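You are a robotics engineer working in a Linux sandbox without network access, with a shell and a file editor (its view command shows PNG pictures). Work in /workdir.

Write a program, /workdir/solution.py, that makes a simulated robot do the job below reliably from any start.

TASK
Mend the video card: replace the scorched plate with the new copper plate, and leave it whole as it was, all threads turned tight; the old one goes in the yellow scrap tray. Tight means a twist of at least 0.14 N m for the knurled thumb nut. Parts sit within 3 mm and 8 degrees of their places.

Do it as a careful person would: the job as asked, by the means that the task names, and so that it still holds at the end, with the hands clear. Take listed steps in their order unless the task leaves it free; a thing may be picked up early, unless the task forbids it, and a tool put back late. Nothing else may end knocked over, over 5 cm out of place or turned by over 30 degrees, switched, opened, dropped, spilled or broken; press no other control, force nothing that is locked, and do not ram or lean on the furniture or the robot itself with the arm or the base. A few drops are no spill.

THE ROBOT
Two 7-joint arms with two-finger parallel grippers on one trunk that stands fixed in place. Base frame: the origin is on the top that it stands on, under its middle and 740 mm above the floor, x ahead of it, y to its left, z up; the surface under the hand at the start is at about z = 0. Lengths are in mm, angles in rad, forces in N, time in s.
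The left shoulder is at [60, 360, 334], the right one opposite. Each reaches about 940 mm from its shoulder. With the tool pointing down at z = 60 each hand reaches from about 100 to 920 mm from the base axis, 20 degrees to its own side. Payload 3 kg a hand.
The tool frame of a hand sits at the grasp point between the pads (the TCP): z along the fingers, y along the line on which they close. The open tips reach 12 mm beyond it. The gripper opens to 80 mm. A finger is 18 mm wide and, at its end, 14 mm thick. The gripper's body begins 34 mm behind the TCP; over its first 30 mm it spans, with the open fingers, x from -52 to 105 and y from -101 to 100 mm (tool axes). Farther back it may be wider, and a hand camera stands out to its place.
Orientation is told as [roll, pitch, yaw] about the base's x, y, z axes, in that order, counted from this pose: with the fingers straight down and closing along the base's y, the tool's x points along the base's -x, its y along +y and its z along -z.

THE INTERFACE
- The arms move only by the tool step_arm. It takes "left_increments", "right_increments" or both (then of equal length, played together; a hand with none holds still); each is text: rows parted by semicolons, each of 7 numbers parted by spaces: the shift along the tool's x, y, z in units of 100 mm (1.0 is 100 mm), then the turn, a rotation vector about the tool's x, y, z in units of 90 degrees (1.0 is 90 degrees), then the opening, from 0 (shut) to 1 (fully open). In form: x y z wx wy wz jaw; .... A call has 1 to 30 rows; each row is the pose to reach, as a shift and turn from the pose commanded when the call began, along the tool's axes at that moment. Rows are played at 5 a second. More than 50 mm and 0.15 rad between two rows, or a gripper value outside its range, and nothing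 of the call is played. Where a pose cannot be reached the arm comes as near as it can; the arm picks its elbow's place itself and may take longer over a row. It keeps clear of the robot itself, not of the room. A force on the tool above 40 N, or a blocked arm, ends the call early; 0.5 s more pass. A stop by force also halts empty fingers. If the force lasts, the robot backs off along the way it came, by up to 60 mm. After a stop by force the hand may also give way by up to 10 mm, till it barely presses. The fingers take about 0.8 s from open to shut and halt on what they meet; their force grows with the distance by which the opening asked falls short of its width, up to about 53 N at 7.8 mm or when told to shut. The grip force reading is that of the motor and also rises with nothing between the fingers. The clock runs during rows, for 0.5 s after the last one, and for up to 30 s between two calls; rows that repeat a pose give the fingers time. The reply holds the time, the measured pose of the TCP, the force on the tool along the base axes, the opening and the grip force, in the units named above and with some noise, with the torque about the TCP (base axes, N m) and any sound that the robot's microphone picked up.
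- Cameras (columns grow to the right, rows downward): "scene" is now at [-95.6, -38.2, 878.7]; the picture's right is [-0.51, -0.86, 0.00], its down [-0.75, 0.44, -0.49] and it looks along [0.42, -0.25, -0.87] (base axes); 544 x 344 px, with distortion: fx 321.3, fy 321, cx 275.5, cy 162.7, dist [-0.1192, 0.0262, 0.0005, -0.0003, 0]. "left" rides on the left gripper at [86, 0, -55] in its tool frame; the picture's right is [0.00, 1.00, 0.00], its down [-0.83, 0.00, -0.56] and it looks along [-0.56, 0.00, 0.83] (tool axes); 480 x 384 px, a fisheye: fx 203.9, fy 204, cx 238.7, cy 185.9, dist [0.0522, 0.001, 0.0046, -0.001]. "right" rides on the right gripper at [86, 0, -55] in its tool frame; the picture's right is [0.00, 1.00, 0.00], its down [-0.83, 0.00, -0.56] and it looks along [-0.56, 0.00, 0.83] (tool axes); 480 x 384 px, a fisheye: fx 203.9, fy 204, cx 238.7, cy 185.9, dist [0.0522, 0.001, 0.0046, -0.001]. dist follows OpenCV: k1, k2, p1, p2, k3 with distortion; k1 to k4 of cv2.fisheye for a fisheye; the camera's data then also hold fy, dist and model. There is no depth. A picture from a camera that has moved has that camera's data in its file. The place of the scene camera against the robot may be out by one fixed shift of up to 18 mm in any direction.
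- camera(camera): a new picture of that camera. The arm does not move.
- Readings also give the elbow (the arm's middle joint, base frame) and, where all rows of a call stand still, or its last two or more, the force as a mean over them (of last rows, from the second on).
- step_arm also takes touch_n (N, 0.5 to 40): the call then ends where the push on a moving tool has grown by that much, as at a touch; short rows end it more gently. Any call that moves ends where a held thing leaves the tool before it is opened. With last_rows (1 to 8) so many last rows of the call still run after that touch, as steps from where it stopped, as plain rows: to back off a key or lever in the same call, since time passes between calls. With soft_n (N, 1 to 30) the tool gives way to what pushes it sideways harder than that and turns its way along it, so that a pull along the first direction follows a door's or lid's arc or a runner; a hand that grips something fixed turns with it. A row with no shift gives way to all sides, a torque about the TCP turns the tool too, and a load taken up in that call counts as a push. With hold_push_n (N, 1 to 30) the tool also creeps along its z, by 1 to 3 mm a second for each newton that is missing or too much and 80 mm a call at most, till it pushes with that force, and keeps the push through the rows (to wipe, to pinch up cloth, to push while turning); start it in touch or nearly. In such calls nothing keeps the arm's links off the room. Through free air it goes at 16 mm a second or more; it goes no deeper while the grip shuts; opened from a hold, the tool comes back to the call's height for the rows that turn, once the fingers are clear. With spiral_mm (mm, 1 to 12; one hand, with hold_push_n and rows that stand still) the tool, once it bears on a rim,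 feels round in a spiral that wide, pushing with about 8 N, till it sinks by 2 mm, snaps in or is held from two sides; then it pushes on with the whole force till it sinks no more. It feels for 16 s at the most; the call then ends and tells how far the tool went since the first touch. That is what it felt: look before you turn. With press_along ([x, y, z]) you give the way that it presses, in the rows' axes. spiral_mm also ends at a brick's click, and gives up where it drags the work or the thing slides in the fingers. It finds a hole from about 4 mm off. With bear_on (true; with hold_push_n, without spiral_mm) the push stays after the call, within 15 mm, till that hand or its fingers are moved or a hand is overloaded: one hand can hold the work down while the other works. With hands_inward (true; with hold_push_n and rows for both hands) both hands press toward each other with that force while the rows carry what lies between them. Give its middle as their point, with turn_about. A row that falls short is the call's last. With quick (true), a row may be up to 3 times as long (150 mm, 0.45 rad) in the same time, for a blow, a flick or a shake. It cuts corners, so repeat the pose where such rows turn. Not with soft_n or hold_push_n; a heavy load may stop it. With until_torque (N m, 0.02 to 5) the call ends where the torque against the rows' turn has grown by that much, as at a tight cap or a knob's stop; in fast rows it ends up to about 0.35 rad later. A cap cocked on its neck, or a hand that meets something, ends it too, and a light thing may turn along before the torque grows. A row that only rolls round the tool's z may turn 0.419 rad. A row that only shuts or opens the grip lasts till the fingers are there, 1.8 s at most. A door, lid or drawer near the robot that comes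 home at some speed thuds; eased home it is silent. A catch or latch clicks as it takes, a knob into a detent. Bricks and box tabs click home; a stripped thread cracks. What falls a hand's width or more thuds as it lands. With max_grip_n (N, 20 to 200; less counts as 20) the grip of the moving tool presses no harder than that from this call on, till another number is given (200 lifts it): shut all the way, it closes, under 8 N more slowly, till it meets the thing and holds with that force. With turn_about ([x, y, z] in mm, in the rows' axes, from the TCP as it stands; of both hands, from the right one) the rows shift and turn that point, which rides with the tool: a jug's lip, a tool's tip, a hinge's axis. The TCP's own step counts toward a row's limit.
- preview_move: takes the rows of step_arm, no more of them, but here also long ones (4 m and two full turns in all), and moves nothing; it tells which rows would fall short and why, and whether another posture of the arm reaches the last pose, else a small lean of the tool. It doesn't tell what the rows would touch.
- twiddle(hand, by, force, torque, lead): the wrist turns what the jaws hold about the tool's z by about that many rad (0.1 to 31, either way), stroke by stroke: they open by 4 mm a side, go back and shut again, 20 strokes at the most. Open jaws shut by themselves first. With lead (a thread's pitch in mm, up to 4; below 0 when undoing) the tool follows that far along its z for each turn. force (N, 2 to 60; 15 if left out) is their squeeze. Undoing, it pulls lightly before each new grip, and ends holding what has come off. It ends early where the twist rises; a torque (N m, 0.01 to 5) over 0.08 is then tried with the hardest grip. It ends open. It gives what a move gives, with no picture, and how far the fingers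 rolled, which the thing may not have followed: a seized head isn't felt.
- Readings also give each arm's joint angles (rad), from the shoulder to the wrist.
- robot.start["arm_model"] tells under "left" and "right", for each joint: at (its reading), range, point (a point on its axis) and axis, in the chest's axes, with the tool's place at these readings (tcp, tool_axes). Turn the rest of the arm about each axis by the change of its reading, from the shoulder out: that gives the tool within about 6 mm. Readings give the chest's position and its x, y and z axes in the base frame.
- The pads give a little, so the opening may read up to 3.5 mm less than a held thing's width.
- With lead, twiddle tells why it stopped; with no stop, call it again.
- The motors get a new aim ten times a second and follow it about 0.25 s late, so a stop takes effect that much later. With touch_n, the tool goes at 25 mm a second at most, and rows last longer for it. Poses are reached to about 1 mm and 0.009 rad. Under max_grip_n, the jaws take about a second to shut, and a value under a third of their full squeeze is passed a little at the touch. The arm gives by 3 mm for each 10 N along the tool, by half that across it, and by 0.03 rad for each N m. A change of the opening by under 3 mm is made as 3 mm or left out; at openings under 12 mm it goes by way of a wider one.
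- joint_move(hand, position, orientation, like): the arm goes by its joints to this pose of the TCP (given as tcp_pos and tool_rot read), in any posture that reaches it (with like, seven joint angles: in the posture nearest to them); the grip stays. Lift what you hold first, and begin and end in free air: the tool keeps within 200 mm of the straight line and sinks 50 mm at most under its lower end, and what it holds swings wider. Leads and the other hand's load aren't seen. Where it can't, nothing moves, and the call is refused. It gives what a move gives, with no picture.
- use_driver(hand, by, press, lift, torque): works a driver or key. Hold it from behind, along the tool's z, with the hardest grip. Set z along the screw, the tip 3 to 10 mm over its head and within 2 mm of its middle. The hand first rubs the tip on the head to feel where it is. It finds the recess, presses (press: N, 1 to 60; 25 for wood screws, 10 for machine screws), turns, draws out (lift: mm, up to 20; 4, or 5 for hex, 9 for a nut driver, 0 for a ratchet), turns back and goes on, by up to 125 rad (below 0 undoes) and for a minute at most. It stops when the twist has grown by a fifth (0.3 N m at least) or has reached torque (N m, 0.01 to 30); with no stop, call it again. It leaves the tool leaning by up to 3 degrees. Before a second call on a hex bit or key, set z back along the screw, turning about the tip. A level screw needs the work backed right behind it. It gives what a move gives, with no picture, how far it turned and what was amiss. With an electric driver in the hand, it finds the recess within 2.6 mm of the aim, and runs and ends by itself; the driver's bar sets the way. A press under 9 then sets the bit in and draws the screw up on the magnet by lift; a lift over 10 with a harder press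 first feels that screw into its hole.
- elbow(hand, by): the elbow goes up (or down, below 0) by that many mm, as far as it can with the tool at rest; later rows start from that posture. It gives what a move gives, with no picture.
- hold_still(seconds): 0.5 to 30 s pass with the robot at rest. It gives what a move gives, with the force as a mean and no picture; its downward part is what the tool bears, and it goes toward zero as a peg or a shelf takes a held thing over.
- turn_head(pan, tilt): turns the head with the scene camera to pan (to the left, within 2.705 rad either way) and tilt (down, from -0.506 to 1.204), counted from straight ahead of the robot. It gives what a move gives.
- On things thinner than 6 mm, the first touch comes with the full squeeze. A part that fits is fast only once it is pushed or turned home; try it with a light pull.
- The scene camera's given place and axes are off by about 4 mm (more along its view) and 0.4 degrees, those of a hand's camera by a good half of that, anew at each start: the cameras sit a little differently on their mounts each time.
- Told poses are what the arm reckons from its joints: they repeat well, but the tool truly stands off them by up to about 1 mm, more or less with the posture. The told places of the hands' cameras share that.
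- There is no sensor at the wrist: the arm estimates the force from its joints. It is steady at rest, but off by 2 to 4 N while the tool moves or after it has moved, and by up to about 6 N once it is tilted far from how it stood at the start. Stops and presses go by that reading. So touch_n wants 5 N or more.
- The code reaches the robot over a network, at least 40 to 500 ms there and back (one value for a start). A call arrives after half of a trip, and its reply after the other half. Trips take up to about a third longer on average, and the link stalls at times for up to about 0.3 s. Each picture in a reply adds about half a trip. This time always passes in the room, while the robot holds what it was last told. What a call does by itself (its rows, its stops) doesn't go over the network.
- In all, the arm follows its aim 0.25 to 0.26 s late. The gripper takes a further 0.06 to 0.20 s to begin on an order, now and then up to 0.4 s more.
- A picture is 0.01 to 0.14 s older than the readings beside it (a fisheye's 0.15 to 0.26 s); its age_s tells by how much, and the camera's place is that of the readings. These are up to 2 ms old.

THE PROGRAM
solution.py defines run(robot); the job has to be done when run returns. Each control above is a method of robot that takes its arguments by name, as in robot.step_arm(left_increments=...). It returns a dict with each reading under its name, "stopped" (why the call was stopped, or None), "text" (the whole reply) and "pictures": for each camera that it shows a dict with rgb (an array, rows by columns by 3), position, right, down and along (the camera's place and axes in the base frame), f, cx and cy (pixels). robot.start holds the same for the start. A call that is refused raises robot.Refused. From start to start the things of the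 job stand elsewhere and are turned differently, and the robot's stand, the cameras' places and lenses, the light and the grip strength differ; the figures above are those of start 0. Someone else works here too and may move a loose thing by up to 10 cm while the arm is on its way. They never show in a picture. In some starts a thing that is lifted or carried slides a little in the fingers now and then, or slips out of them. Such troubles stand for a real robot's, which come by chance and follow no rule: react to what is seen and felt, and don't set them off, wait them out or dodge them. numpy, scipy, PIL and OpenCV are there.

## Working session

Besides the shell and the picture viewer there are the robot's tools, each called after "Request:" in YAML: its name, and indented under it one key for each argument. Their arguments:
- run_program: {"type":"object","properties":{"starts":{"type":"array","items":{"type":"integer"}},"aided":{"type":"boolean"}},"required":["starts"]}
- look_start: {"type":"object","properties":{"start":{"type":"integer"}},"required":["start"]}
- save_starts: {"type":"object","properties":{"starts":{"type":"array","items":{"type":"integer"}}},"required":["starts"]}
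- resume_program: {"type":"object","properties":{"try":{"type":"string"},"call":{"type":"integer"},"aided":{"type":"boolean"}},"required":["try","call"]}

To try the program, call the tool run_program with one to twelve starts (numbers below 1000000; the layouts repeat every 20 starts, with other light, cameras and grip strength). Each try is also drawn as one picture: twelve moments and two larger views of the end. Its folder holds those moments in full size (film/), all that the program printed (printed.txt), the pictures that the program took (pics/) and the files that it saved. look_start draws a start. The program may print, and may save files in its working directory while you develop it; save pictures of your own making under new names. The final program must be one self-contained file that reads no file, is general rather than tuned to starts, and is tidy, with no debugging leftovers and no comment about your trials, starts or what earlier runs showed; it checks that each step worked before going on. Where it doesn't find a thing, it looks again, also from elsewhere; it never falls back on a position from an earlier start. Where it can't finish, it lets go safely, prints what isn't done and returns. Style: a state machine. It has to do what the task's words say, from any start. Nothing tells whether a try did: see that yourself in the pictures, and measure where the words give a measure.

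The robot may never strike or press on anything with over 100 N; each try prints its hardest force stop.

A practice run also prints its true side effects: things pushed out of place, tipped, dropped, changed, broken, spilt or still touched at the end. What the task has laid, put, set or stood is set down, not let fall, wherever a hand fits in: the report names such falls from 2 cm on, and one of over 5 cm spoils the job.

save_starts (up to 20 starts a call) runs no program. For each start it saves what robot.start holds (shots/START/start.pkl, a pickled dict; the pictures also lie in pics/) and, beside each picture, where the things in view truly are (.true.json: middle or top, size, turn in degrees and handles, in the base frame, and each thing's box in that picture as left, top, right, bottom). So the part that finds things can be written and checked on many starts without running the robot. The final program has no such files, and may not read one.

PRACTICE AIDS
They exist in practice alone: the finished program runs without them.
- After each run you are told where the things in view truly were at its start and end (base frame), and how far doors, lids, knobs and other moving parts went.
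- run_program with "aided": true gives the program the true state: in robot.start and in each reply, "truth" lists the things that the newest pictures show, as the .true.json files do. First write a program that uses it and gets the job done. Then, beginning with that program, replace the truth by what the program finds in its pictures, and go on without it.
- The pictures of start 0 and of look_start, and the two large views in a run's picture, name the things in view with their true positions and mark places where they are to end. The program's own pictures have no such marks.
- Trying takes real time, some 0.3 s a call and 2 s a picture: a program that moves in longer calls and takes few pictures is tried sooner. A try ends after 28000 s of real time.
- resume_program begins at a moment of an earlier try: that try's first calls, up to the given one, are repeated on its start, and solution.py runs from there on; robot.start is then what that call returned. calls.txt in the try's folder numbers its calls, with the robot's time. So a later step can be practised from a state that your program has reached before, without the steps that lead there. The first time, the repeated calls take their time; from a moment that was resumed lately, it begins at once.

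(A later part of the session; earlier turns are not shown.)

```bash
cd /workdir; wc -l src/*; cat src/10_geometry.py src/20_kinematics.py
```

```text
  108 src/10_geometry.py
  154 src/20_kinematics.py
  279 src/30_planner.py
  186 src/40_arm.py
  257 src/50_vision.py
  231 src/55_things.py
  308 src/60_handling.py
  482 src/70_job.py
 2005 total
"""Mends a video card: swaps the scorched plate under its cooler for the new copper plate.

Lengths are in mm, angles in rad, forces in N. A pose is a 4 x 4 matrix in the base frame.
"""
import contextlib
import copy
import dataclasses
import enum
import itertools
import math

import cv2
import numpy as np
from scipy.sparse.csgraph import dijkstra
from scipy.spatial.transform import Rotation

# ----------------------------------------------------------------------------- geometry

FINGERS_DOWN = np.diag([-1.0, 1.0, -1.0, 1.0])
inv = np.linalg.inv
norm = np.linalg.norm


def wrap(angle, period=2 * math.pi):
    return (angle + period / 2) % period - period / 2


def pose(position=(0, 0, 0), turn=(0, 0, 0)):
    matrix = np.eye(4)
    matrix[:3, :3] = Rotation.from_rotvec(np.asarray(turn, float)).as_matrix()
    matrix[:3, 3] = position
    return matrix


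def level(x, y, z=0.0, yaw=0.0):
    return pose((x, y, z), (0, 0, yaw))


def shifted(matrix, x=0.0, y=0.0, z=0.0):
    return level(x, y, z) @ matrix


def at_height(matrix, z):
    return shifted(matrix, z=z - matrix[2, 3])


def yaw_of(matrix):
    return math.atan2(matrix[1, 0], matrix[0, 0])


def tilt_of(matrix):
    return math.acos(min(1.0, abs(matrix[2, 2])))


def turn_of(matrix):
    return Rotation.from_matrix(matrix[:3, :3]).as_rotvec()


def carry(matrix, points):
    """Points given in the frame of a pose, in the frame that the pose is given in."""
    return np.asarray(points, float) @ matrix[:3, :3].T + matrix[:3, 3]


def carry_each(matrices, points):
    return np.array([carry(matrix, points) for matrix in matrices])


def gap(a, b):
    """Distance and angle between two poses."""
    between = inv(a) @ b
    return norm(between[:3, 3]), norm(turn_of(between))


def blend(a, b, share):
    between = inv(a) @ b
    return a @ pose(between[:3, 3] * share, turn_of(between) * share)


def densify(path, step, turn_step):
    """The poses after the first along a path, no more than a step apart."""
    poses = []
    for a, b in zip(path, path[1:]):
        distance, angle = gap(a, b)
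        count = max(1, math.ceil(distance / step - 1e-6), math.ceil(angle / turn_step - 1e-6))
        poses += [blend(a, b, i / count) for i in range(1, count + 1)]
    return poses


def grid(xs, ys, z=0.0):
    return np.stack(np.broadcast_arrays(*np.meshgrid(xs, ys), z), -1)


class Box:
    """A solid block, given by the pose of the middle of its top and its size."""

    def __init__(self, top, size):
        self.half = np.array(size, float) / 2
        self.to_box = inv(top @ level(0, 0, -self.half[2]))
        self.top = top[2, 3] + np.abs(top[2, :2]) @ self.half[:2]

    def distance(self, points):
        beyond = np.abs(carry(self.to_box, points)) - self.half
        return norm(np.maximum(beyond, 0), axis=-1) + np.minimum(beyond.max(-1), 0)

    def ground_distance(self, points):
        return norm(np.maximum(np.abs(carry(self.to_box, points)[..., :2]) - self.half[:2], 0), axis=-1)


# ----------------------------------------------------------------------------- the robot's shape

SIDE = {'right': 1.0, 'left': -1.0}
JOINT_OFFSETS = [(0, 0, 0), (0, 0, -1), (0, 316, 1), (82.5, 0, 1), (-82.5, 384, -1), (0, 0, 1), (88, 0, 1)]
JOINT_SIGNS = np.array([1, 1, 1, -1, 1, -1, 1])
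TOOL_LENGTH = 207.0
JOINT_LOW = np.array([-2.862, -1.728, -2.862, 0.105, -2.862, -0.576, -3.648])
JOINT_HIGH = np.array([2.862, 1.728, 2.862, 3.037, 2.862, 3.124, 2.077])

# Balls (x, y, z, radius) that cover each link in its own frame; the last frame is the tool's.
LINK_BALLS = [
    [(0, -80, 0, 58), (0, -30, 0, 60), (0, -10, -60, 58), (0, 0, -120, 58), (0, 0, -170, 58)],
    [(0, 0, 30, 60), (0, 0, 80, 58), (0, -60, 15, 58), (0, -120, 0, 58), (0, -170, 0, 58)],
    [(0, 0, -60, 55), (0, 0, -100, 58), (40, 25, -35, 55), (82, 60, 0, 55), (82, 20, 0, 55)],
    [(0, 0, 20, 55), (0, 0, 60, 55), (-40, 35, 25, 55), (-82, 95, 0, 58), (-82, 60, 0, 55)],
    [(0, 0, -220, 58), (0, 45, -180, 48), (0, 75, -135, 35), (0, 85, -95, 35), (0, 90, -55, 38),
     (0, 55, 0, 50), (0, 80, 0, 50)],
    [(0, 0, 0, 50), (0, 0, -15, 48), (45, 15, 0, 50), (88, 35, 0, 48), (88, -10, 0, 48)],
    [],
    [(0, 0, -130, 46), (-7, 0, -82, 48), (87, 0, -63, 22), (70, 0, -90, 18), (45, 0, -115, 22)]
    + [(0, y, -48, 14) for y in (-88, 88)] + [(0, y, z, 31) for y in (-72, -36, 0, 36, 72) for z in (-82, -65)],
]
BALL_LINK = np.array([link for link, balls in enumerate(LINK_BALLS) for _ in balls])
BALL_CENTRE = np.array([ball[:3] for balls in LINK_BALLS for ball in balls], float)
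BALL_RADIUS = np.array([ball[3] for balls in LINK_BALLS for ball in balls], float)


def other(hand):
    return 'left' if hand == 'right' else 'right'


def shoulder(hand):
    return np.array([60.0, -360.0 * SIDE[hand], 334.0])


def about_z(angle):
    cos, sin = np.cos(angle), np.sin(angle)
    matrix = np.zeros(np.shape(angle) + (3, 3))
    matrix[..., 0, 0], matrix[..., 0, 1], matrix[..., 1, 0], matrix[..., 1, 1] = cos, -sin, sin, cos
    matrix[..., 2, 2] = 1
    return matrix


def about_x(quarters):
    return np.array([[1.0, 0, 0], [0, 1 - abs(quarters), -quarters], [0, quarters, 1 - abs(quarters)]])


def mirrored(hand, matrix):
    """The left arm is the right one's mirror image: turns a pose of the one into that of the other."""
    mirror = np.diag([1.0, SIDE[hand], 1.0, 1.0])
    return mirror @ matrix @ mirror


def link_frames(joints):
    """Origins and axes of the right arm's seven links and its tool, for any array of postures."""
    angles = np.asarray(joints, float) * JOINT_SIGNS + [0, 0, 0, 0, 0, math.pi, math.pi]
    origin = np.broadcast_to(shoulder('right'), angles.shape[:-1] + (3,))
    rotation = np.eye(3)
    origins, rotations = [], []
    for index, (across, along, quarters) in enumerate(JOINT_OFFSETS):
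        origin = origin + rotation @ np.array([across, -along * quarters, 0.0])
        rotation = rotation @ about_x(quarters) @ about_z(angles[..., index])
        origins.append(origin)
        rotations.append(rotation)
    origins.append(origin + rotation[..., 2] * TOOL_LENGTH)
    return np.stack(origins, -2), np.stack(rotations + [rotation], -3)


def tool_pose(hand, joints):
    origins, rotations = link_frames(joints)
    matrix = level(*origins[-1])
    matrix[:3, :3] = rotations[-1]
    return mirrored(hand, matrix)


def arm_shape(hand, joints, load=np.zeros((1, 3))):
    """The centres of an arm's balls, and the places of points in its tool's frame."""
    origins, rotations = link_frames(joints)
    side = (1, SIDE[hand], 1)
    balls = origins[..., BALL_LINK, :] + (rotations[..., BALL_LINK, :, :] * BALL_CENTRE[:, None, :]).sum(-1)
    points = origins[..., -1:, :] + (load * side) @ np.swapaxes(rotations[..., -1, :, :], -1, -2)
    return balls * side, points * side


def postures_at(hand, tool, wrist_step=0.04):
    """The arm's postures that give a tool pose, swept over the last joint's range."""
    tool = mirrored(hand, tool)
    q7 = np.arange(JOINT_LOW[6], JOINT_HIGH[6], wrist_step)
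    wrist = tool[:3, :3] @ about_z(-q7 - math.pi) @ about_x(-1)
    wrist_point = tool[:3, 3] - tool[:3, 2] * TOOL_LENGTH - 88 * wrist[..., 0]
    back = np.einsum('nij,ni->nj', wrist, shoulder('right') - wrist_point)
    upper, fore = math.hypot(316, 82.5), math.hypot(384, 82.5)
    cosine = (upper ** 2 + fore ** 2 - (back * back).sum(-1)) / (2 * upper * fore)
    q4 = math.pi + math.atan2(82.5, 316) + math.atan2(82.5, 384) - np.arccos(np.clip(cosine, -1, 1))
    across = 82.5 - 82.5 * np.cos(q4) + 316 * np.sin(q4)
    along = -384 - 316 * np.cos(q4) - 82.5 * np.sin(q4)
    sine = back[:, 2] / across
    exists = (np.abs(cosine) < 1) & (np.abs(sine) < 1)
    first = np.arcsin(np.clip(sine, -1, 1))
    found = []
    for q5 in (first, wrap(math.pi - first)):
        q6 = np.arctan2(along, across * np.cos(q5)) - np.arctan2(back[:, 1], back[:, 0])
        rest = wrist @ about_z(-q6) @ about_x(-1) @ about_z(-q5) @ about_x(1) @ about_z(q4) @ about_x(-1)
        q2 = np.arccos(np.clip(rest[:, 2, 2], -1, 1))
        for sign in (1, -1):
            q1 = np.arctan2(sign * rest[:, 1, 2], sign * rest[:, 0, 2])
            q3 = np.arctan2(sign * rest[:, 2, 1], -sign * rest[:, 2, 0])
            bend = wrap(math.pi - q6 - 1.27) + 1.27
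            found.append(np.stack([q1, sign * q2, q3, q4, q5, bend, q7], -1)[exists])
    found = np.concatenate(found)
    return found[((found > JOINT_LOW) & (found < JOINT_HIGH)).all(-1)]


def jacobian_of(origins, rotations):
    """What each joint does to the tool, in m and rad."""
    axes = rotations[..., :7, :, 2] * JOINT_SIGNS[:, None]
    return np.concatenate([np.cross(axes, origins[..., -1:, :] - origins[..., :7, :]) / 1000, axes], -1)


def least_motion(jacobian, error):
    square = np.swapaxes(jacobian, 1, 2) @ jacobian + 1e-5 * np.eye(6)
    return (jacobian @ np.linalg.solve(square, error[..., None]))[..., 0]


def follow(hand, postures, tools):
    """How postures go on along close tool poses with the least joint motion; nan where they can't."""
    joints = np.array(postures, float)
    course = np.full((len(joints), len(tools), 7), np.nan)
    alive = np.arange(len(joints))
    for index, tool in enumerate(mirrored(hand, np.array(tools))):
        moving = alive
        for _ in range(12):
            now = joints[moving]
            origins, rotations = link_frames(now)
            twist = tool[:3, :3] @ np.swapaxes(rotations[:, -1], 1, 2)
            turn = (twist[:, [2, 0, 1], [1, 2, 0]] - twist[:, [1, 2, 0], [2, 0, 1]]) / 2
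            error = np.concatenate([(tool[:3, 3] - origins[:, -1]) / 1000, turn], -1)
            jacobian = jacobian_of(origins, rotations)
            step = least_motion(jacobian, error)
            stuck = ((now <= JOINT_LOW) & (step < 0)) | ((now >= JOINT_HIGH) & (step > 0))
            if stuck.any():
                step = least_motion(jacobian * ~stuck[..., None], error)
            size = np.abs(step).max(-1)
            joints[moving] = np.clip(now + step / np.maximum(size / 0.2, 1)[:, None], JOINT_LOW, JOINT_HIGH)
            moving = moving[(size > 0.05) | (norm(error, axis=-1) > 0.02)]
            if not len(moving):
                break
        alive = np.setdiff1d(alive, moving)
        if not len(alive):
            break
        course[alive, index] = joints[alive]
    return course
```

```bash
cd /workdir; cat src/30_planner.py
```

```text
# ----------------------------------------------------------------------------- keeping clear

COLUMNS = np.array([(66.0, -354.0), (66.0, 354.0)])
COLUMN_KEEP_OUT = 98.5
MAST_BAR = Box(level(-16, 0, 104), (178, 54, 18))
BASE_FEET = [Box(level(-30, y, 80), (130, 150, 80)) for y in (-360, 360)]
NEAR_BALLS, FAR_BALLS, MOVING_BALLS, HAND_BALLS = BALL_LINK <= 2, BALL_LINK >= 4, BALL_LINK >= 2, BALL_LINK == 7
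SELF_PAIRS = (BALL_LINK[NEAR_BALLS, None] < 2) | (BALL_LINK[FAR_BALLS] > 4)
SELF_GAPS = BALL_RADIUS[NEAR_BALLS, None] + BALL_RADIUS[FAR_BALLS] + np.choose(BALL_LINK[FAR_BALLS] - 4, (24, 11, 0, 19))
UNSEEN_HEIGHT = 285.0
WORK_RADIUS = 550.0
TRAVEL_HEIGHT = 115.0
TRAVEL_TILT = 0.68
AMPLE_SLACK = 16.0
ROUTE_MARGINS = (15, 10, 4)
WRIST_ROOM = 206.0
COLUMN_ROOM = 235.0
JOINT_WEIGHTS = np.array([1, 1, 1, 1, 0.7, 0.7, 0.25])


def cheapest_first(options):
    return sorted(options, key=lambda option: option[0])


def distances(a, b):
    square = (a * a).sum(-1)[..., :, None] + (b * b).sum(-1)[..., None, :] - 2 * a @ np.swapaxes(b, -1, -2)
    return np.sqrt(np.maximum(square, 0))


def mast_distance(points):
    x, y, z = np.moveaxis(points, -1, 0)
    radius = np.hypot(x, y)
    foot = np.hypot(np.maximum(radius - 50, 0), np.maximum(z - 48, 0))
    neck = np.hypot(np.maximum(radius - 40, 0), np.maximum(z - 120, 0))
    pole = np.hypot(x + 0.22 * np.maximum(z - 100, 0), y) - 28
    return np.minimum(np.minimum(foot, neck), np.minimum(pole, MAST_BAR.distance(points)))


def leaned(tool, towards, angle):
    """A tool's pose turned about its grasp point so that its back moves towards a level direction."""
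    axis = np.cross((0, 0, 1), towards)
    return pose(tool[:3, 3], max(angle, 0.0) * axis / max(norm(axis), 1e-9)) @ level(*-tool[:3, 3]) @ tool


def raised(hand, tool, rise):
    """A tool's pose lifted, and righted if it lies very flat.

    Near the arm's own column it moves out once it is clear, and leans to give the wrist room.
    """
    away = (tool[:3, 3] - shoulder(hand)) * (1, 1, 0)
    top = shifted(tool, *away[:2] / norm(away) * np.clip(min(rise - 35, COLUMN_ROOM - norm(away)), 0, None), rise)
    top = leaned(top, top[:3, 2], (tilt_of(top) - TRAVEL_TILT) * np.clip(rise / 35, 0, 1))
    out = (carry(top, (0, 0, -TOOL_LENGTH)) - shoulder(hand)) * (1, 1, 0)
    return leaned(top, out, min(min(rise, top[2, 3] - 70) / 100, (WRIST_ROOM - norm(out)) / TOOL_LENGTH))


def way_up(hand, tool):
    """Poses from a tool's up to the height of travel."""
    rise = max(TRAVEL_HEIGHT - tool[2, 3], 35)
    return [raised(hand, tool, rise * share) for share in (0, 0.3, 0.62, 1)]


def unsteadiness(hand, postures, tools):
    """The cost of coming near a singular posture low over the table: there the force readings run wild."""
    low = [tool[2, 3] < TRAVEL_HEIGHT - 20 for tool in tools]
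    if not any(low):
        return 0.0
    jacobians = jacobian_of(*link_frames(follow(hand, postures, tools)[:, low]))
    return 500 * np.maximum(0.055 - np.linalg.svd(jacobians, compute_uv=False)[..., -1].min(-1), 0)


@dataclasses.dataclass
class Load:
    """What a hand carries: its points in the tool's frame, the tool's pose while it is level, and how far it may lean."""

    points: np.ndarray
    upright: np.ndarray
    lean: float


NO_LOAD = Load(np.zeros((0, 3)), FINGERS_DOWN, 0.75)


class Room:
    """What the arms keep clear of: the robot itself, the table and the things seen on it.

    Away from the place of work, and everywhere until that has been seen, they stay high.
    """

    def __init__(self):
        self.work = None
        self.tall = []
        self.low = {}
        self.joints = {}
        self.load = NO_LOAD
        self.passed = {hand: np.zeros((0, 7)) for hand in SIDE}

    @contextlib.contextmanager
    def carrying(self, kind, grip):
        self.load = Load(carry(inv(grip), kind.body), pose(turn=turn_of(grip)), kind.lean)
        try:
            yield
        finally:
            self.load = NO_LOAD

    def tall_slack(self, balls, radius):
        """By how many mm balls are clear of the robot's fixed parts and the tall things, beyond the margins."""
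        parts = [mast_distance(balls) - 7]
        parts += [np.maximum(norm(balls[..., :2] - column, axis=-1) - COLUMN_KEEP_OUT, balls[..., 2] - 190)
                  for column in COLUMNS]
        parts += [foot.distance(balls) - 20 for foot in BASE_FEET]
        parts += [solid.distance(balls) - 8 for solid in self.tall]
        return (np.minimum.reduce(parts) - radius).min(-1)

    def fixed_slack(self, balls, radius):
        """The same for all that doesn't move."""
        underside = balls[..., 2] - radius
        seen = -1000.0 if self.work is None else WORK_RADIUS - norm(balls[..., :2] - self.work, axis=-1) - radius
        parts = [np.maximum(underside - UNSEEN_HEIGHT, seen), 4 * (underside - 12)]
        parts += [5 * (solid.distance(balls) - radius) for solid in self.low.values()]
        return np.minimum(np.minimum.reduce(parts).min(-1), self.tall_slack(balls, radius))

    def hand_slack(self, tools):
        return self.fixed_slack(carry_each(tools, BALL_CENTRE[HAND_BALLS]), BALL_RADIUS[HAND_BALLS])

    def slack(self, hand, joints, travelling=False):
        """By how many mm postures are clear of everything, beyond the margins."""
        joints = np.asarray(joints, float)
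        load = self.load
        balls, held = arm_shape(hand, np.nan_to_num(joints), np.vstack([load.upright[2, :3], (0, 0, 0), load.points]))
        moving, radius = balls[..., MOVING_BALLS, :], BALL_RADIUS[MOVING_BALLS]
        own = distances(balls[..., NEAR_BALLS, :], balls[..., FAR_BALLS, :]) - SELF_GAPS
        partner = arm_shape(other(hand), self.joints[other(hand)])[0]
        ends = np.sort(200 * np.minimum(joints - JOINT_LOW, JOINT_HIGH - joints) - 8, -1)
        parts = [
            ends[..., 0] if travelling else np.maximum(ends[..., 0], np.minimum(ends[..., 1] - 10, 9)),
            100 * (joints[..., 3] - 0.5),
            own[..., SELF_PAIRS].min(-1),
            ((distances(moving, partner) - BALL_RADIUS).min(-1) - radius - 25).min(-1),
            self.fixed_slack(moving, radius),
        ]
        if travelling:
            up, tcp = held[..., 0, 2] - held[..., 1, 2], held[..., 1, :]
            parts += [self.fixed_slack(held[..., 1:, :], np.r_[20.0, np.zeros(len(load.points))])]
            parts += [3 * (tcp[..., 2] - TRAVEL_HEIGHT + 12), 200 * (load.lean - np.arccos(np.clip(up, -1, 1)))]
            parts += [solid.distance(tcp) - 55 for solid in self.tall]
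        return np.where(np.isnan(joints).any(-1), -1000.0, np.minimum.reduce(parts))

    def slack_along(self, hand, postures, tools):
        return self.slack(hand, follow(hand, postures, tools)).min(-1)

    def starts_for(self, hand, tools, most=24):
        """Postures at the first of close tool poses that can follow the rest, with their least slack."""
        postures = postures_at(hand, tools[0])
        postures = postures[np.abs(postures[:, 2]) < 2.3]
        slack = self.slack(hand, postures, travelling=True)
        postures, slack = postures[slack > 0], slack[slack > 0]
        keep = np.unique(np.linspace(0, len(postures) - 1, min(most, len(postures))).astype(int))
        postures, slack = postures[keep], slack[keep]
        if len(postures) and len(tools) > 1:
            slack = np.minimum(slack, self.slack_along(hand, postures, tools[1:]))
        return postures[slack > 0], slack[slack > 0]

    def plans(self, hand, options, wanted, from_here=False):
        """The best of the (cost, path, detail) options, which come cheapest first, as (posture, path, detail)."""
        joints, found, merits, effort = self.joints[hand], [], [], 0
        least = -4.0 if from_here else 0.0
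        for cost, path, detail in options:
            better = sum(merit > AMPLE_SLACK - cost - 3 for merit in merits)
            if better >= wanted or effort > (25 if better else 60 if found else 120):
                break
            tools = densify(path, 30, 0.3)
            if self.hand_slack(tools or path).min() <= least:
                continue
            effort += 1
            if from_here:
                postures, slack = joints[None], self.slack_along(hand, [joints], tools)
            else:
                postures, slack = self.starts_for(hand, path[:1] + tools)
            if len(slack) and slack.max() > least:
                merit = np.minimum(slack, AMPLE_SLACK) + 0.02 * np.minimum(slack, 60) - cost
                merit -= unsteadiness(hand, postures, tools)
                merits.append(merit.max())
                effort_to_get_there = 1.5 * np.abs(postures - joints) @ JOINT_WEIGHTS
                found += [(loss, (posture, path, detail)) for loss, posture in zip(effort_to_get_there - merit, postures)]
        return [plan for _, plan in cheapest_first(found)]

    def can_stand(self, hand, tool):
        return self.hand_slack([tool])[0] > 0 and (self.slack(hand, postures_at(hand, tool, 0.08)) > 0).any()

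    def can_reach(self, hand, path):
        """Whether the arm can follow a path that begins at the height of travel."""
        return self.hand_slack(path).min() > 0 and len(self.starts_for(hand, path[:1] + densify(path, 30, 0.3))[0]) > 0

    def free_ones(self, hand, postures, margin):
        return postures[self.slack(hand, postures, travelling=True) > margin + 1]

    def free_between(self, hand, a, b, margin):
        span = np.abs(b - a).max()
        share = np.linspace(0, 1, 3 + int(span / 0.04))
        slack = self.slack(hand, a + share[:, None] * (b - a), travelling=True)
        near_ends = np.minimum(min(slack[0] - 2, 0) + 40 * span * share,
                               min(slack[-1] - 2, 0) + 40 * span * (1 - share))
        return (slack >= np.minimum(near_ends, margin)).all()

    def waypoints(self, hand, start, goal, seed):
        """Free postures round two ends and between them, the more and the farther out the higher the seed."""
        chance = np.random.default_rng(seed)
        ends = [tool_pose(hand, start), tool_pose(hand, goal)]
        ways = [(0, 0, 1)] + [(math.cos(yaw), math.sin(yaw), 0.3) for yaw in np.arange(8) * math.pi / 4 + seed]
        groups = [(3, follow(hand, [end], [shifted(tool, *30 * i * np.array(way)) for i in range(1, 9)])[0, 1::2])
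                  for end, tool in zip((start, goal), ends) for way in ways]
        for end in (start, goal):
            groups += [(12, end + chance.normal(0, spread, (150, 7))) for spread in (0.1, 0.25)]
        between, load = [], self.load
        for share in chance.random(80 + 80 * seed):
            position = ends[0][:3, 3] + share * (ends[1] - ends[0])[:3, 3] + chance.normal(0, 140 + 40 * seed, 3)
            position[2] = max(position[2] if load is NO_LOAD or seed else 0, TRAVEL_HEIGHT + 50 * chance.random())
            lean = chance.normal(0, (load.lean / 3, load.lean / 3, 0))
            between.append(postures_at(hand, pose(position, lean) @ level(0, 0, 0, 7 * chance.random()) @ load.upright, 0.1))
        between = chance.permutation(np.concatenate(between))[:1200 + 1200 * seed]
        if tilt_of(load.upright) < load.lean / 4:
            between[:, 6] = start[6] + chance.uniform(-0.2, 1.2, len(between)) * (goal - start)[6]
            between[:, 6] += chance.normal(0, 0.4 + 0.3 * seed, len(between))
        groups.append((220 + 120 * seed, between))
        return np.concatenate([self.free_ones(hand, group, ROUTE_MARGINS[seed])[:count] for count, group in groups])

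    def remember(self, hand, postures):
        """Keeps the postures of a route as waypoints, so that a narrow way is found again."""
        for posture in postures:
            if not (np.abs(self.passed[hand] - posture).max(-1) < 0.03).any():
                self.passed[hand] = np.vstack([self.passed[hand], posture])

    def route(self, hand, start, goal, seed=0):
        """Postures that lead from one to another by straight joint moves, or None."""
        margin = ROUTE_MARGINS[seed]
        if seed == 0 and self.free_between(hand, start, goal, margin):
            self.remember(hand, (start, goal))
            return [goal]
        passed = self.free_ones(hand, self.passed[hand], margin - 6)
        nodes = np.vstack([start, goal, passed, self.waypoints(hand, start, goal, seed)])
        length = norm((nodes[:, None] - nodes) * JOINT_WEIGHTS, axis=-1)
        cost = length + 0.3 * length ** 2 + 0.3
        cost[0, 1] = 0
        free = set()
        for _ in range(600):
            before = dijkstra(cost, indices=0, return_predecessors=True)[1]
            if before[1] < 0:
                return None
            chain = [1]
            while chain[0] != 0:
                chain.insert(0, before[chain[0]])
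            edges = [edge for edge in zip(chain, chain[1:]) if edge not in free]
            for i, j in edges:
                if self.free_between(hand, nodes[i], nodes[j], margin):
                    free.add((i, j))
                else:
                    cost[i, j] = cost[j, i] = 0
            if free.issuperset(edges):
                self.remember(hand, nodes[chain])
                return list(nodes[chain[1:]])
        return None

    def height_under(self, points, margin):
        """The top of the highest low thing near each point."""
        tops = [np.where(solid.ground_distance(points) < margin, solid.top, 0.0) for solid in self.low.values()]
        return np.maximum.reduce(tops + [np.zeros(points.shape[:-1])])

    def skim(self, path, underside):
        """A path's poses, each set as low as lets points of the tool's frame pass over the things on the table."""
        tools = path[:1] + densify(path, 20, 0.2)
        points = carry_each(tools, underside)
        lifts = (np.maximum(self.height_under(points, 30) + 11, 38) - points[..., 2]).max(-1)
        heights = np.array([tool[2, 3] for tool in tools]) + lifts
        steps = np.arange(len(tools))
        heights = (heights - 15 * np.abs(steps[:, None] - steps)).max(-1)
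        return [at_height(tool, z) for tool, z in zip(tools, heights)]
```

```bash
cd /workdir; cat src/40_arm.py
```

```text
# ----------------------------------------------------------------------------- moving an arm

REST = np.array([-1.2, -0.15, 0.0, 1.9, 0.0, 1.8, -0.8])
ROLL_STEP = 0.4
TURN_STEP = 0.14
HOP = 0.4
FULL_GRIP = 200


class Trouble(Exception):
    """A step did not work out; the job looks again and tries anew."""


class NoWay(Trouble):
    """The arm can't get to where it is needed."""


class Bumped(Trouble):
    """The arm has met something on a way that seemed free."""


def rows_text(start, rows):
    """(pose, opening) rows as the robot takes them, with turns that count on past a half turn."""
    lines, before = [], np.zeros(3)
    for tool, jaw in rows:
        step = inv(start) @ tool
        turn = turn_of(step)
        axis = turn / max(norm(turn), 1e-9)
        before = min((turn, turn - 2 * math.pi * axis), key=lambda choice: norm(choice - before))
        lines.append(' '.join('%.5f' % value for value in (*step[:3, 3] / 100, *before / (math.pi / 2), jaw)))
    return '; '.join(lines)


def rolled(tool, angle, rise=0.0):
    """Close poses that turn the tool clockwise about the upright through its grasp point while it rises."""
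    axis, step = (np.array([0.0, 0.0, 1.0]), ROLL_STEP) if tilt_of(tool) < 0.05 else (-tool[2, :3], TURN_STEP)
    count = math.ceil(abs(angle) / step)
    return [shifted(tool @ pose(turn=axis * angle * i / count), z=rise * i / count) for i in range(1, count + 1)]


class Arm:
    """One arm: its readings, the pose it was last told, its camera and its moves."""

    def __init__(self, robot, hand, room):
        self.robot, self.hand, self.room = robot, hand, room
        self.take(robot.start)
        self.aim = self.tool.copy()
        self.jaw = min(1.0, self.width / 80)
        self.lens_shift, self.calibrated = np.zeros(6), False
        self.whites = [white_of(robot.start['pictures'][hand])]

    def take(self, reply):
        def reading(name):
            return np.array(reply[f'{self.hand}_{name}'], float)

        self.stopped = reply['stopped']
        self.tool = pose(reading('tcp_pos'), Rotation.from_euler('xyz', reading('tool_rot')).as_rotvec()) @ FINGERS_DOWN
        self.force = reading('mean force' if f'{self.hand}_mean force' in reply else 'force')
        self.twist = reading('moment')[2]
        self.width = float(reading('grip_width'))
        self.joints = self.room.joints[self.hand] = reading('joint angles')

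    def look(self):
        picture = self.robot.camera(camera=self.hand)['pictures'][self.hand]
        if self.tool[2, 3] > UNSEEN_HEIGHT:
            self.whites.append(white_of(picture))
        return View(picture, self.lens_shift, self.tool, self.width, np.median(self.whites, 0))

    def play(self, rows, **options):
        """Plays (pose, opening) rows; tells whether the arm got to the last one."""
        for first in range(0, len(rows), 30):
            part = rows[first:first + 30]
            self.take(self.robot.step_arm(**{self.hand + '_increments': rows_text(self.aim, part)}, **options))
            self.aim, self.jaw = part[-1]
            distance, angle = gap(self.aim, self.tool)
            if self.stopped or distance > 6 or angle > 0.06:
                self.aim = self.tool.copy()
                return False
        return True

    def move(self, *path, speed=120.0, jaw=None, rest=0, **options):
        jaw = self.jaw if jaw is None else jaw
        tools = densify([self.aim, *path], speed / 5, TURN_STEP)
        return self.play([(tool, jaw) for tool in tools + tools[-1:] * rest], **options)

    def set_jaw(self, width, **options):
        return self.play([(self.aim, min(1.0, width / 80))] * 3, **options)

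    def settle(self, target, lever=10.0, close=0.35):
        """Corrects the aim till the tool stands at a pose that it is near, coming down on it each time."""
        for _ in range(5):
            miss = inv(self.tool) @ target
            ends = np.array([(-lever, 0, 0), (lever, 0, 0)])
            if norm((carry(miss, ends) - ends) * (1, 1, 0.6), axis=-1).max() < close:
                return
            aim = self.aim @ blend(np.eye(4), miss, 0.65)
            if not self.move(shifted(aim, z=4), aim, speed=40, rest=1):
                raise Trouble('the hand did not get to its place')

    def lower(self, depth, force=5.0, speed=15.0):
        """Goes straight down till it touches; tells whether it did."""
        self.move(shifted(self.aim, z=-depth), speed=speed, touch_n=force)
        return bool(self.stopped)

    def feel_round(self, radius, force=5.0):
        """Bears down and feels round in a spiral for the opening that the held thing fits."""
        down = self.aim[2, :3] * -1
        self.play([(self.aim, self.jaw)] * 3, hold_push_n=force, spiral_mm=radius, press_along=down.tolist())
        self.aim = self.tool.copy()

    def hover(self, tool, rise, **options):
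        """Goes up or down to a height over a pose."""
        now = self.aim[2, 3] - tool[2, 3]
        rises = np.linspace(now, rise, 2 + int(abs(rise - now) / 22))[1:]
        return self.move(*(raised(self.hand, tool, height) for height in rises), **options)

    def rise(self, height=TRAVEL_HEIGHT, **options):
        if self.aim[2, 3] < height - 1:
            self.hover(self.aim, height - self.aim[2, 3], **options)

    def can_follow(self, path):
        rows = densify([self.aim, *path], 400, 1.5)
        if len(rows) > 30:
            rows = rows[:3] + rows[3:-3:math.ceil((len(rows) - 6) / 24)] + rows[-3:]
        text = rows_text(self.aim, [(tool, self.jaw) for tool in rows])
        return 'would fall short' not in self.robot.preview_move(**{self.hand + '_increments': text})['text']

    def hop(self, joints):
        tool = tool_pose(self.hand, joints)
        angles = Rotation.from_matrix((tool @ FINGERS_DOWN)[:3, :3]).as_euler('xyz')
        try:
            self.take(self.robot.joint_move(hand=self.hand, position=tool[:3, 3].tolist(),
                                            orientation=angles.tolist(), like=joints.tolist()))
        except self.robot.Refused:
            return False
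        arrived = not self.stopped and gap(tool, self.tool)[0] < 6
        self.aim = tool if arrived else self.tool.copy()
        if self.stopped:
            raise Bumped('the arm met something on its way')
        return arrived and norm(np.subtract(*link_frames([joints, self.joints])[0]), axis=-1).max() < 35

    def travel(self, goal, seeds=(0, 1, 2)):
        """Goes to a posture through free air, in hops short enough to keep to the route; tells whether it got there."""
        for seed in seeds:
            route = self.room.route(self.hand, self.joints, goal, seed)
            if route is None:
                continue
            hops = []
            for a, b in zip([self.joints] + route, route):
                count = max(1, math.ceil(np.abs((b - a) * JOINT_WEIGHTS).max() / HOP))
                hops += [a + (b - a) * i / count for i in range(1, count + 1)]
            if all(self.hop(joints) for joints in hops):
                return True
        return False

    def stand_by(self):
        self.rise()
        return self.travel(REST)

    def get_ready(self, options, wanted=6):
        """Travels to the start of the best (cost, path, detail) option that it can follow; gives the detail.

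        After one that fails it tries those in other postures first, and narrow routes last.
        """
        self.rise()
        plans, unreached = self.room.plans(self.hand, options, wanted), []
        for _ in range(min(6, len(plans))):
            posture, path, detail = plans.pop(0)
            if not self.travel(posture, seeds=(0, 1)):
                unreached.append((posture, path, detail))
            elif self.can_follow(path):
                return detail
            plans.sort(key=lambda plan: np.abs((plan[0] - posture) * JOINT_WEIGHTS).max() < 0.5)
        for posture, path, detail in unreached:
            if self.travel(posture, seeds=(2,)) and self.can_follow(path):
                return detail
        raise NoWay('the arm found no way')

    def way_on(self, options):
        """The detail of the best option that the arm can follow as it stands."""
        for _, path, detail in self.room.plans(self.hand, options, 3, from_here=True)[:8]:
            if self.can_follow(path):
                return detail
        raise NoWay('the arm found no way on')
```

```bash
cd /workdir; cat src/50_vision.py
```

```text
# ----------------------------------------------------------------------------- seeing

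HAND_CAMERA = np.array([86.0, 0.0, -55.0])


class View:
    """A picture with its camera's model. A hand's view also knows the tool's pose and the opening.

    Its value is the brightness as a multiple of the picture's usual one.
    """

    def __init__(self, picture, lens_shift=np.zeros(6), tool=None, width=80.0, white=np.ones(3)):
        self.told = level(*picture['position'])
        axes = np.array([picture['right'], picture['down'], picture['along']], float).T
        self.told[:3, :3] = Rotation.from_matrix(axes).as_matrix()
        self.focal = np.array([picture['f'], picture.get('fy', picture['f'])], float)
        self.centre = np.array([picture['cx'], picture['cy']], float)
        self.dist = np.array(picture['dist'], float)
        self.fisheye = picture['model'] == 'fisheye'
        self.tool, self.width = tool, width
        self.rgb = cv2.GaussianBlur(np.asarray(picture['rgb'] / white, np.float32), (0, 0), 0.7)
        self.hue, self.saturation, value = cv2.split(cv2.cvtColor(self.rgb, cv2.COLOR_RGB2HSV))
        self.value = value / np.median(value[value > 25])
        self.correct(lens_shift)

    def correct(self, lens_shift):
        self.camera = self.told @ pose(lens_shift[:3], lens_shift[3:])
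        self.eye = self.camera[:3, 3]

    def bend(self, radius):
        """The lens's factor on an angle from the axis (fisheye) or on its tangent."""
        terms = self.dist if self.fisheye else self.dist[[0, 1, 4]]
        return 1 + sum(k * radius ** (2 * i + 2) for i, k in enumerate(terms))

    def project(self, points):
        local = (np.asarray(points, float) - self.eye) @ self.camera[:3, :3]
        sideways = norm(local[..., :2], axis=-1, keepdims=True) + 1e-9
        angle = np.arctan2(sideways, local[..., 2:])
        radius = angle if self.fisheye else np.tan(np.minimum(angle, 1.0))
        return local[..., :2] / sideways * radius * self.bend(radius) * self.focal + self.centre

    def on_plane(self, pixels, z):
        flat = (np.asarray(pixels, float) - self.centre) / self.focal
        radius = bent = norm(flat, axis=-1, keepdims=True) + 1e-9
        for _ in range(10):
            radius = bent / self.bend(radius)
        angle = radius if self.fisheye else np.arctan(radius)
        ray = np.concatenate([flat / bent * np.sin(angle), np.cos(angle)], -1) @ self.camera[:3, :3].T
        return self.eye + ray * (self.eye[2] - z) / np.maximum(-ray[..., 2:], 0.02)

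    def shows(self, points):
        """Which points lie in the picture and are not hidden by the camera's own hand."""
        pixels = self.project(points)
        shown = ((pixels > 3) & (pixels < np.array(self.rgb.shape[1::-1]) - 4)).all(-1)
        if self.tool is None:
            return shown
        shown &= norm(pixels - self.centre, axis=-1) < 228
        ray = carry(inv(self.tool), points) - HAND_CAMERA
        shown &= ray[..., 2] > -0.37 * ray[..., 0]
        for x in (11, 0, -11):
            share = (x - HAND_CAMERA[0]) / np.minimum(ray[..., 0], -1e-6)
            y, z = np.abs(share * ray[..., 1]) - self.width / 2, HAND_CAMERA[2] + share * ray[..., 2]
            shown &= ~((share < 1.05) & (z < 15) & (y > -3) & (y < 26 - 0.6 * z))
        return shown

    def sample(self, image, pixels):
        grid = np.asarray(pixels, np.float32).reshape(-1, 2)
        rows = np.resize(grid, (len(grid) // 1024 + 1, 1024, 2))
        values = cv2.remap(np.asarray(image, np.float32), rows, None, cv2.INTER_LINEAR, borderMode=cv2.BORDER_REPLICATE)
        return values.reshape(-1, *image.shape[2:])[:len(grid)].reshape(np.shape(pixels)[:-1] + image.shape[2:])


def white_of(picture):
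    """A hand camera's colour cast, from the white body of the hand at the bottom of its picture."""
    body = np.median(picture['rgb'][-40:-10, 150:330].reshape(-1, 3), 0) + 1.0
    return body / body.mean()


def colour_at(views, colour, points):
    """For each view and point: 1 where it has the colour, 0 where not, nan where it isn't shown."""
    return np.array([np.where(view.shows(points), view.sample(colour(view), view.project(points)), np.nan)
                     for view in views])


def mean_of(values, axis=None, least=1):
    """The mean of what is known, and 0 where too little is."""
    known = np.isfinite(values).sum(axis)
    return np.where(known >= least, np.nansum(values, axis) / np.maximum(known, 1), 0.0)


def hue_within(view, middle, spread):
    return np.abs(wrap(view.hue - middle, 360)) < spread


def red(view):
    return hue_within(view, 2, 12) & (view.saturation > 0.36) & (view.value > 0.3)


def copper(view):
    return hue_within(view, 23, 8) & (view.saturation > 0.46) & (view.value > 0.55)


def brown(view):
    return hue_within(view, 22, 18) & (view.saturation > 0.15) & (view.value < 0.95)


def yellow(view):
    return hue_within(view, 42, 9) & (view.saturation > 0.6) & (view.value > 0.3)


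def blue(view):
    return hue_within(view, 204, 20) & (view.saturation > 0.28) & (view.value > 0.2)


def wood(view):
    return hue_within(view, 39, 9) & (np.abs(view.saturation - 0.44) < 0.16) & (view.value > 0.6)


def bare(view):
    return blue(view) | wood(view)


def pale(view):
    return (view.saturation < 0.22) & (view.value > 0.6)


def grey(view):
    return (view.saturation < 0.24) | (view.value < 0.35)


def paper(view):
    return (view.saturation < 0.27) * np.clip(view.value / 0.7, 0, 1) ** 2


def redness(view):
    return view.rgb[..., 0] - view.rgb[..., 1]


def warmth(view):
    return view.rgb[..., 0] - view.rgb[..., 2]


def yellowness(view):
    return (view.rgb[..., 0] + view.rgb[..., 1]) / 2 - 2 * view.rgb[..., 2]


def whiteness(view):
    return view.rgb.min(-1)


def darkness(view):
    return -view.rgb.max(-1)


def any_colour(view):
    return view.rgb


def rectangle(length, width, spacing):
    """Points round a rectangle, its corners left out, with their outward normals."""
    rim = []
    for normal, reach, span in (((1, 0), length, width), ((-1, 0), length, width),
                                ((0, 1), width, length), ((0, -1), width, length)):
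        for along in np.linspace(-span / 2, span / 2, round(span / spacing) + 2)[1:-1]:
            rim.append((normal[0] * reach / 2 + normal[1] * along, normal[1] * reach / 2 + normal[0] * along, *normal))
    return np.array(rim)


def circle(x, radius, count, outward=1):
    angles = (np.arange(count) + 0.5) * 2 * math.pi / count
    cos, sin = np.cos(angles), np.sin(angles)
    return np.stack([x + radius * cos, radius * sin, outward * cos, outward * sin], -1)


def wall(rim, top, foot):
    """Outline rows (x, y, normal x, normal y, top, foot) of an upright wall."""
    return np.column_stack([rim, np.tile([top, foot], (len(rim), 1))])


def outline_seen(kind, place, view):
    """A thing's outline as a view sees it: a wall that faces the camera ends at its foot, and its top hides what's behind."""
    eye, outline = carry(inv(place), view.eye), kind.outline
    facing = ((eye[:2] - outline[:, :2]) * outline[:, 2:4]).sum(-1) > 0
    points = np.column_stack([outline[:, :2], np.where(facing, outline[:, 5], outline[:, 4])])
    normals = np.column_stack([outline[:, 2:4], np.zeros(len(outline))])
    at_top = points + (eye - points) * (points[:, 2:] / (points[:, 2:] - eye[2]))
    hidden = (points[:, 2] < 0) & (np.abs(at_top[:, :2]) < np.array(kind.face) / 2).all(-1)
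    shown = view.shows(carry(place, np.nan_to_num(points))) & ~np.isnan(points[:, 2]) & ~hidden
    return points[shown], normals[shown]


def find_edges(view, image, place, points, normals, reach):
    """Where a grey image falls off across an outline, or a coloured one changes: pixels, normals and strengths."""
    pixels = view.project(carry(place, points))
    along = view.project(carry(place, points + 0.1 * np.cross(normals, (0, 0, 1)))) - pixels
    across = along[:, ::-1] * (1, -1) / (norm(along, axis=-1, keepdims=True) + 1e-9)
    outward = view.project(carry(place, points + 0.1 * normals)) - pixels
    across *= np.where((across * outward).sum(-1, keepdims=True) < 0, -1, 1)
    width = np.clip(reach * view.focal[0] / norm(carry(place, points) - view.eye, axis=-1), 2, 30)[:, None]
    steps = np.arange(-math.ceil(width.max()) - 1.5, math.ceil(width.max()) + 2, 0.5)
    line = pixels[:, None] + steps[:, None] * across[:, None]
    profile = sum(view.sample(image, line + side * across[:, None, ::-1] * (1, -1)) for side in (-1, 0, 1)) / 3
    fall, steps = profile[:, :-4] - profile[:, 4:], steps[2:-2]
    if fall.ndim == 3:
        fall = norm(fall, axis=-1) / 2
    best = np.clip((fall * np.exp(-(steps / width) ** 2 / 2) * (np.abs(steps) <= width)).argmax(1), 1, len(steps) - 2)
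    before, peak, after = (fall[np.arange(len(best)), best + i] for i in (-1, 0, 1))
    offset = steps[best] + 0.5 * np.clip((after - before) / np.maximum(4 * peak - 2 * before - 2 * after, 1e-3), -1, 1)
    return pixels + offset[:, None] * across, across, peak


LYING_FLAT = (30, 30, 1e-3, 1e-5, 1e-5, 0.5)
LEVEL_ANYWHERE = (30, 30, 30, 1e-5, 1e-5, 0.5)
ANY_POSE = (30, 30, 30, 0.3, 0.3, 0.5)
LENS_SPREAD = (3, 3, 3, 0.001, 0.001, 0.001)


def fit_outline(views, kind, channel, start, spread=LYING_FLAT, reach=8.0, frame=None, calibrate=False):
    """Moves a thing's outline onto the edges in views. Gives its pose and the share of it that lies on edges.

    The spread tells how freely it shifts and turns, in its own frame or in the given one.
    With calibrate, the views' camera is corrected as well, and the correction is given third.
    """
    images = [channel(view) for view in views]
    spread = np.array(tuple(spread) + (LENS_SPREAD if calibrate else ()), float)
    change, frame = np.zeros(len(spread)), start if frame is None else frame

    def placed(values):
        for view in views if calibrate else ():
            view.correct(values[6:])
        return frame @ pose(values[:3], values[3:6]) @ inv(frame) @ start

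    def misses(values):
        trial = placed(values)
        return np.concatenate([((view.project(carry(trial, points)) - pixels) * across).sum(-1)
                               for view, points, pixels, across, _ in found])

    for window in (reach, reach, reach / 2, reach / 4, 1.0, 0.7):
        place, found = placed(change), []
        for view, image in zip(views, images):
            points, normals = outline_seen(kind, place, view)
            if len(points) >= 0.2 * len(kind.outline):
                found.append((view, points, *find_edges(view, image, place, points, normals, window)))
        if not found:
            return place, 0.0, change[6:]
        strength = np.concatenate([item[4] for item in found])
        trust = np.clip(strength / max(12.0, 0.6 * np.median(strength)), 0, 1) ** 2
        miss = misses(change)
        slope = np.stack([misses(change + 1e-4 * unit) - miss for unit in np.eye(len(change))], -1) / 1e-4 * spread
        step = np.zeros(len(change))
        for scale in np.geomspace(max(0.6, window), 0.6, 6):
            weight = trust / (1 + ((miss + slope @ step) / scale) ** 2) ** 2 / scale ** 2
            step = -np.linalg.solve(slope.T * weight @ slope + np.eye(len(step)), slope.T * weight @ miss + change / spread)
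        change = change + step * spread
    ranges = np.concatenate([norm(carry(place, points) - view.eye, axis=-1) / view.focal[0] for view, points, *_ in found])
    on_edges = (np.abs(misses(change)) < np.maximum(1.0, 0.35 / ranges)) & (trust > 0.2)
    return placed(change), float(on_edges.mean()), change[6:]
```

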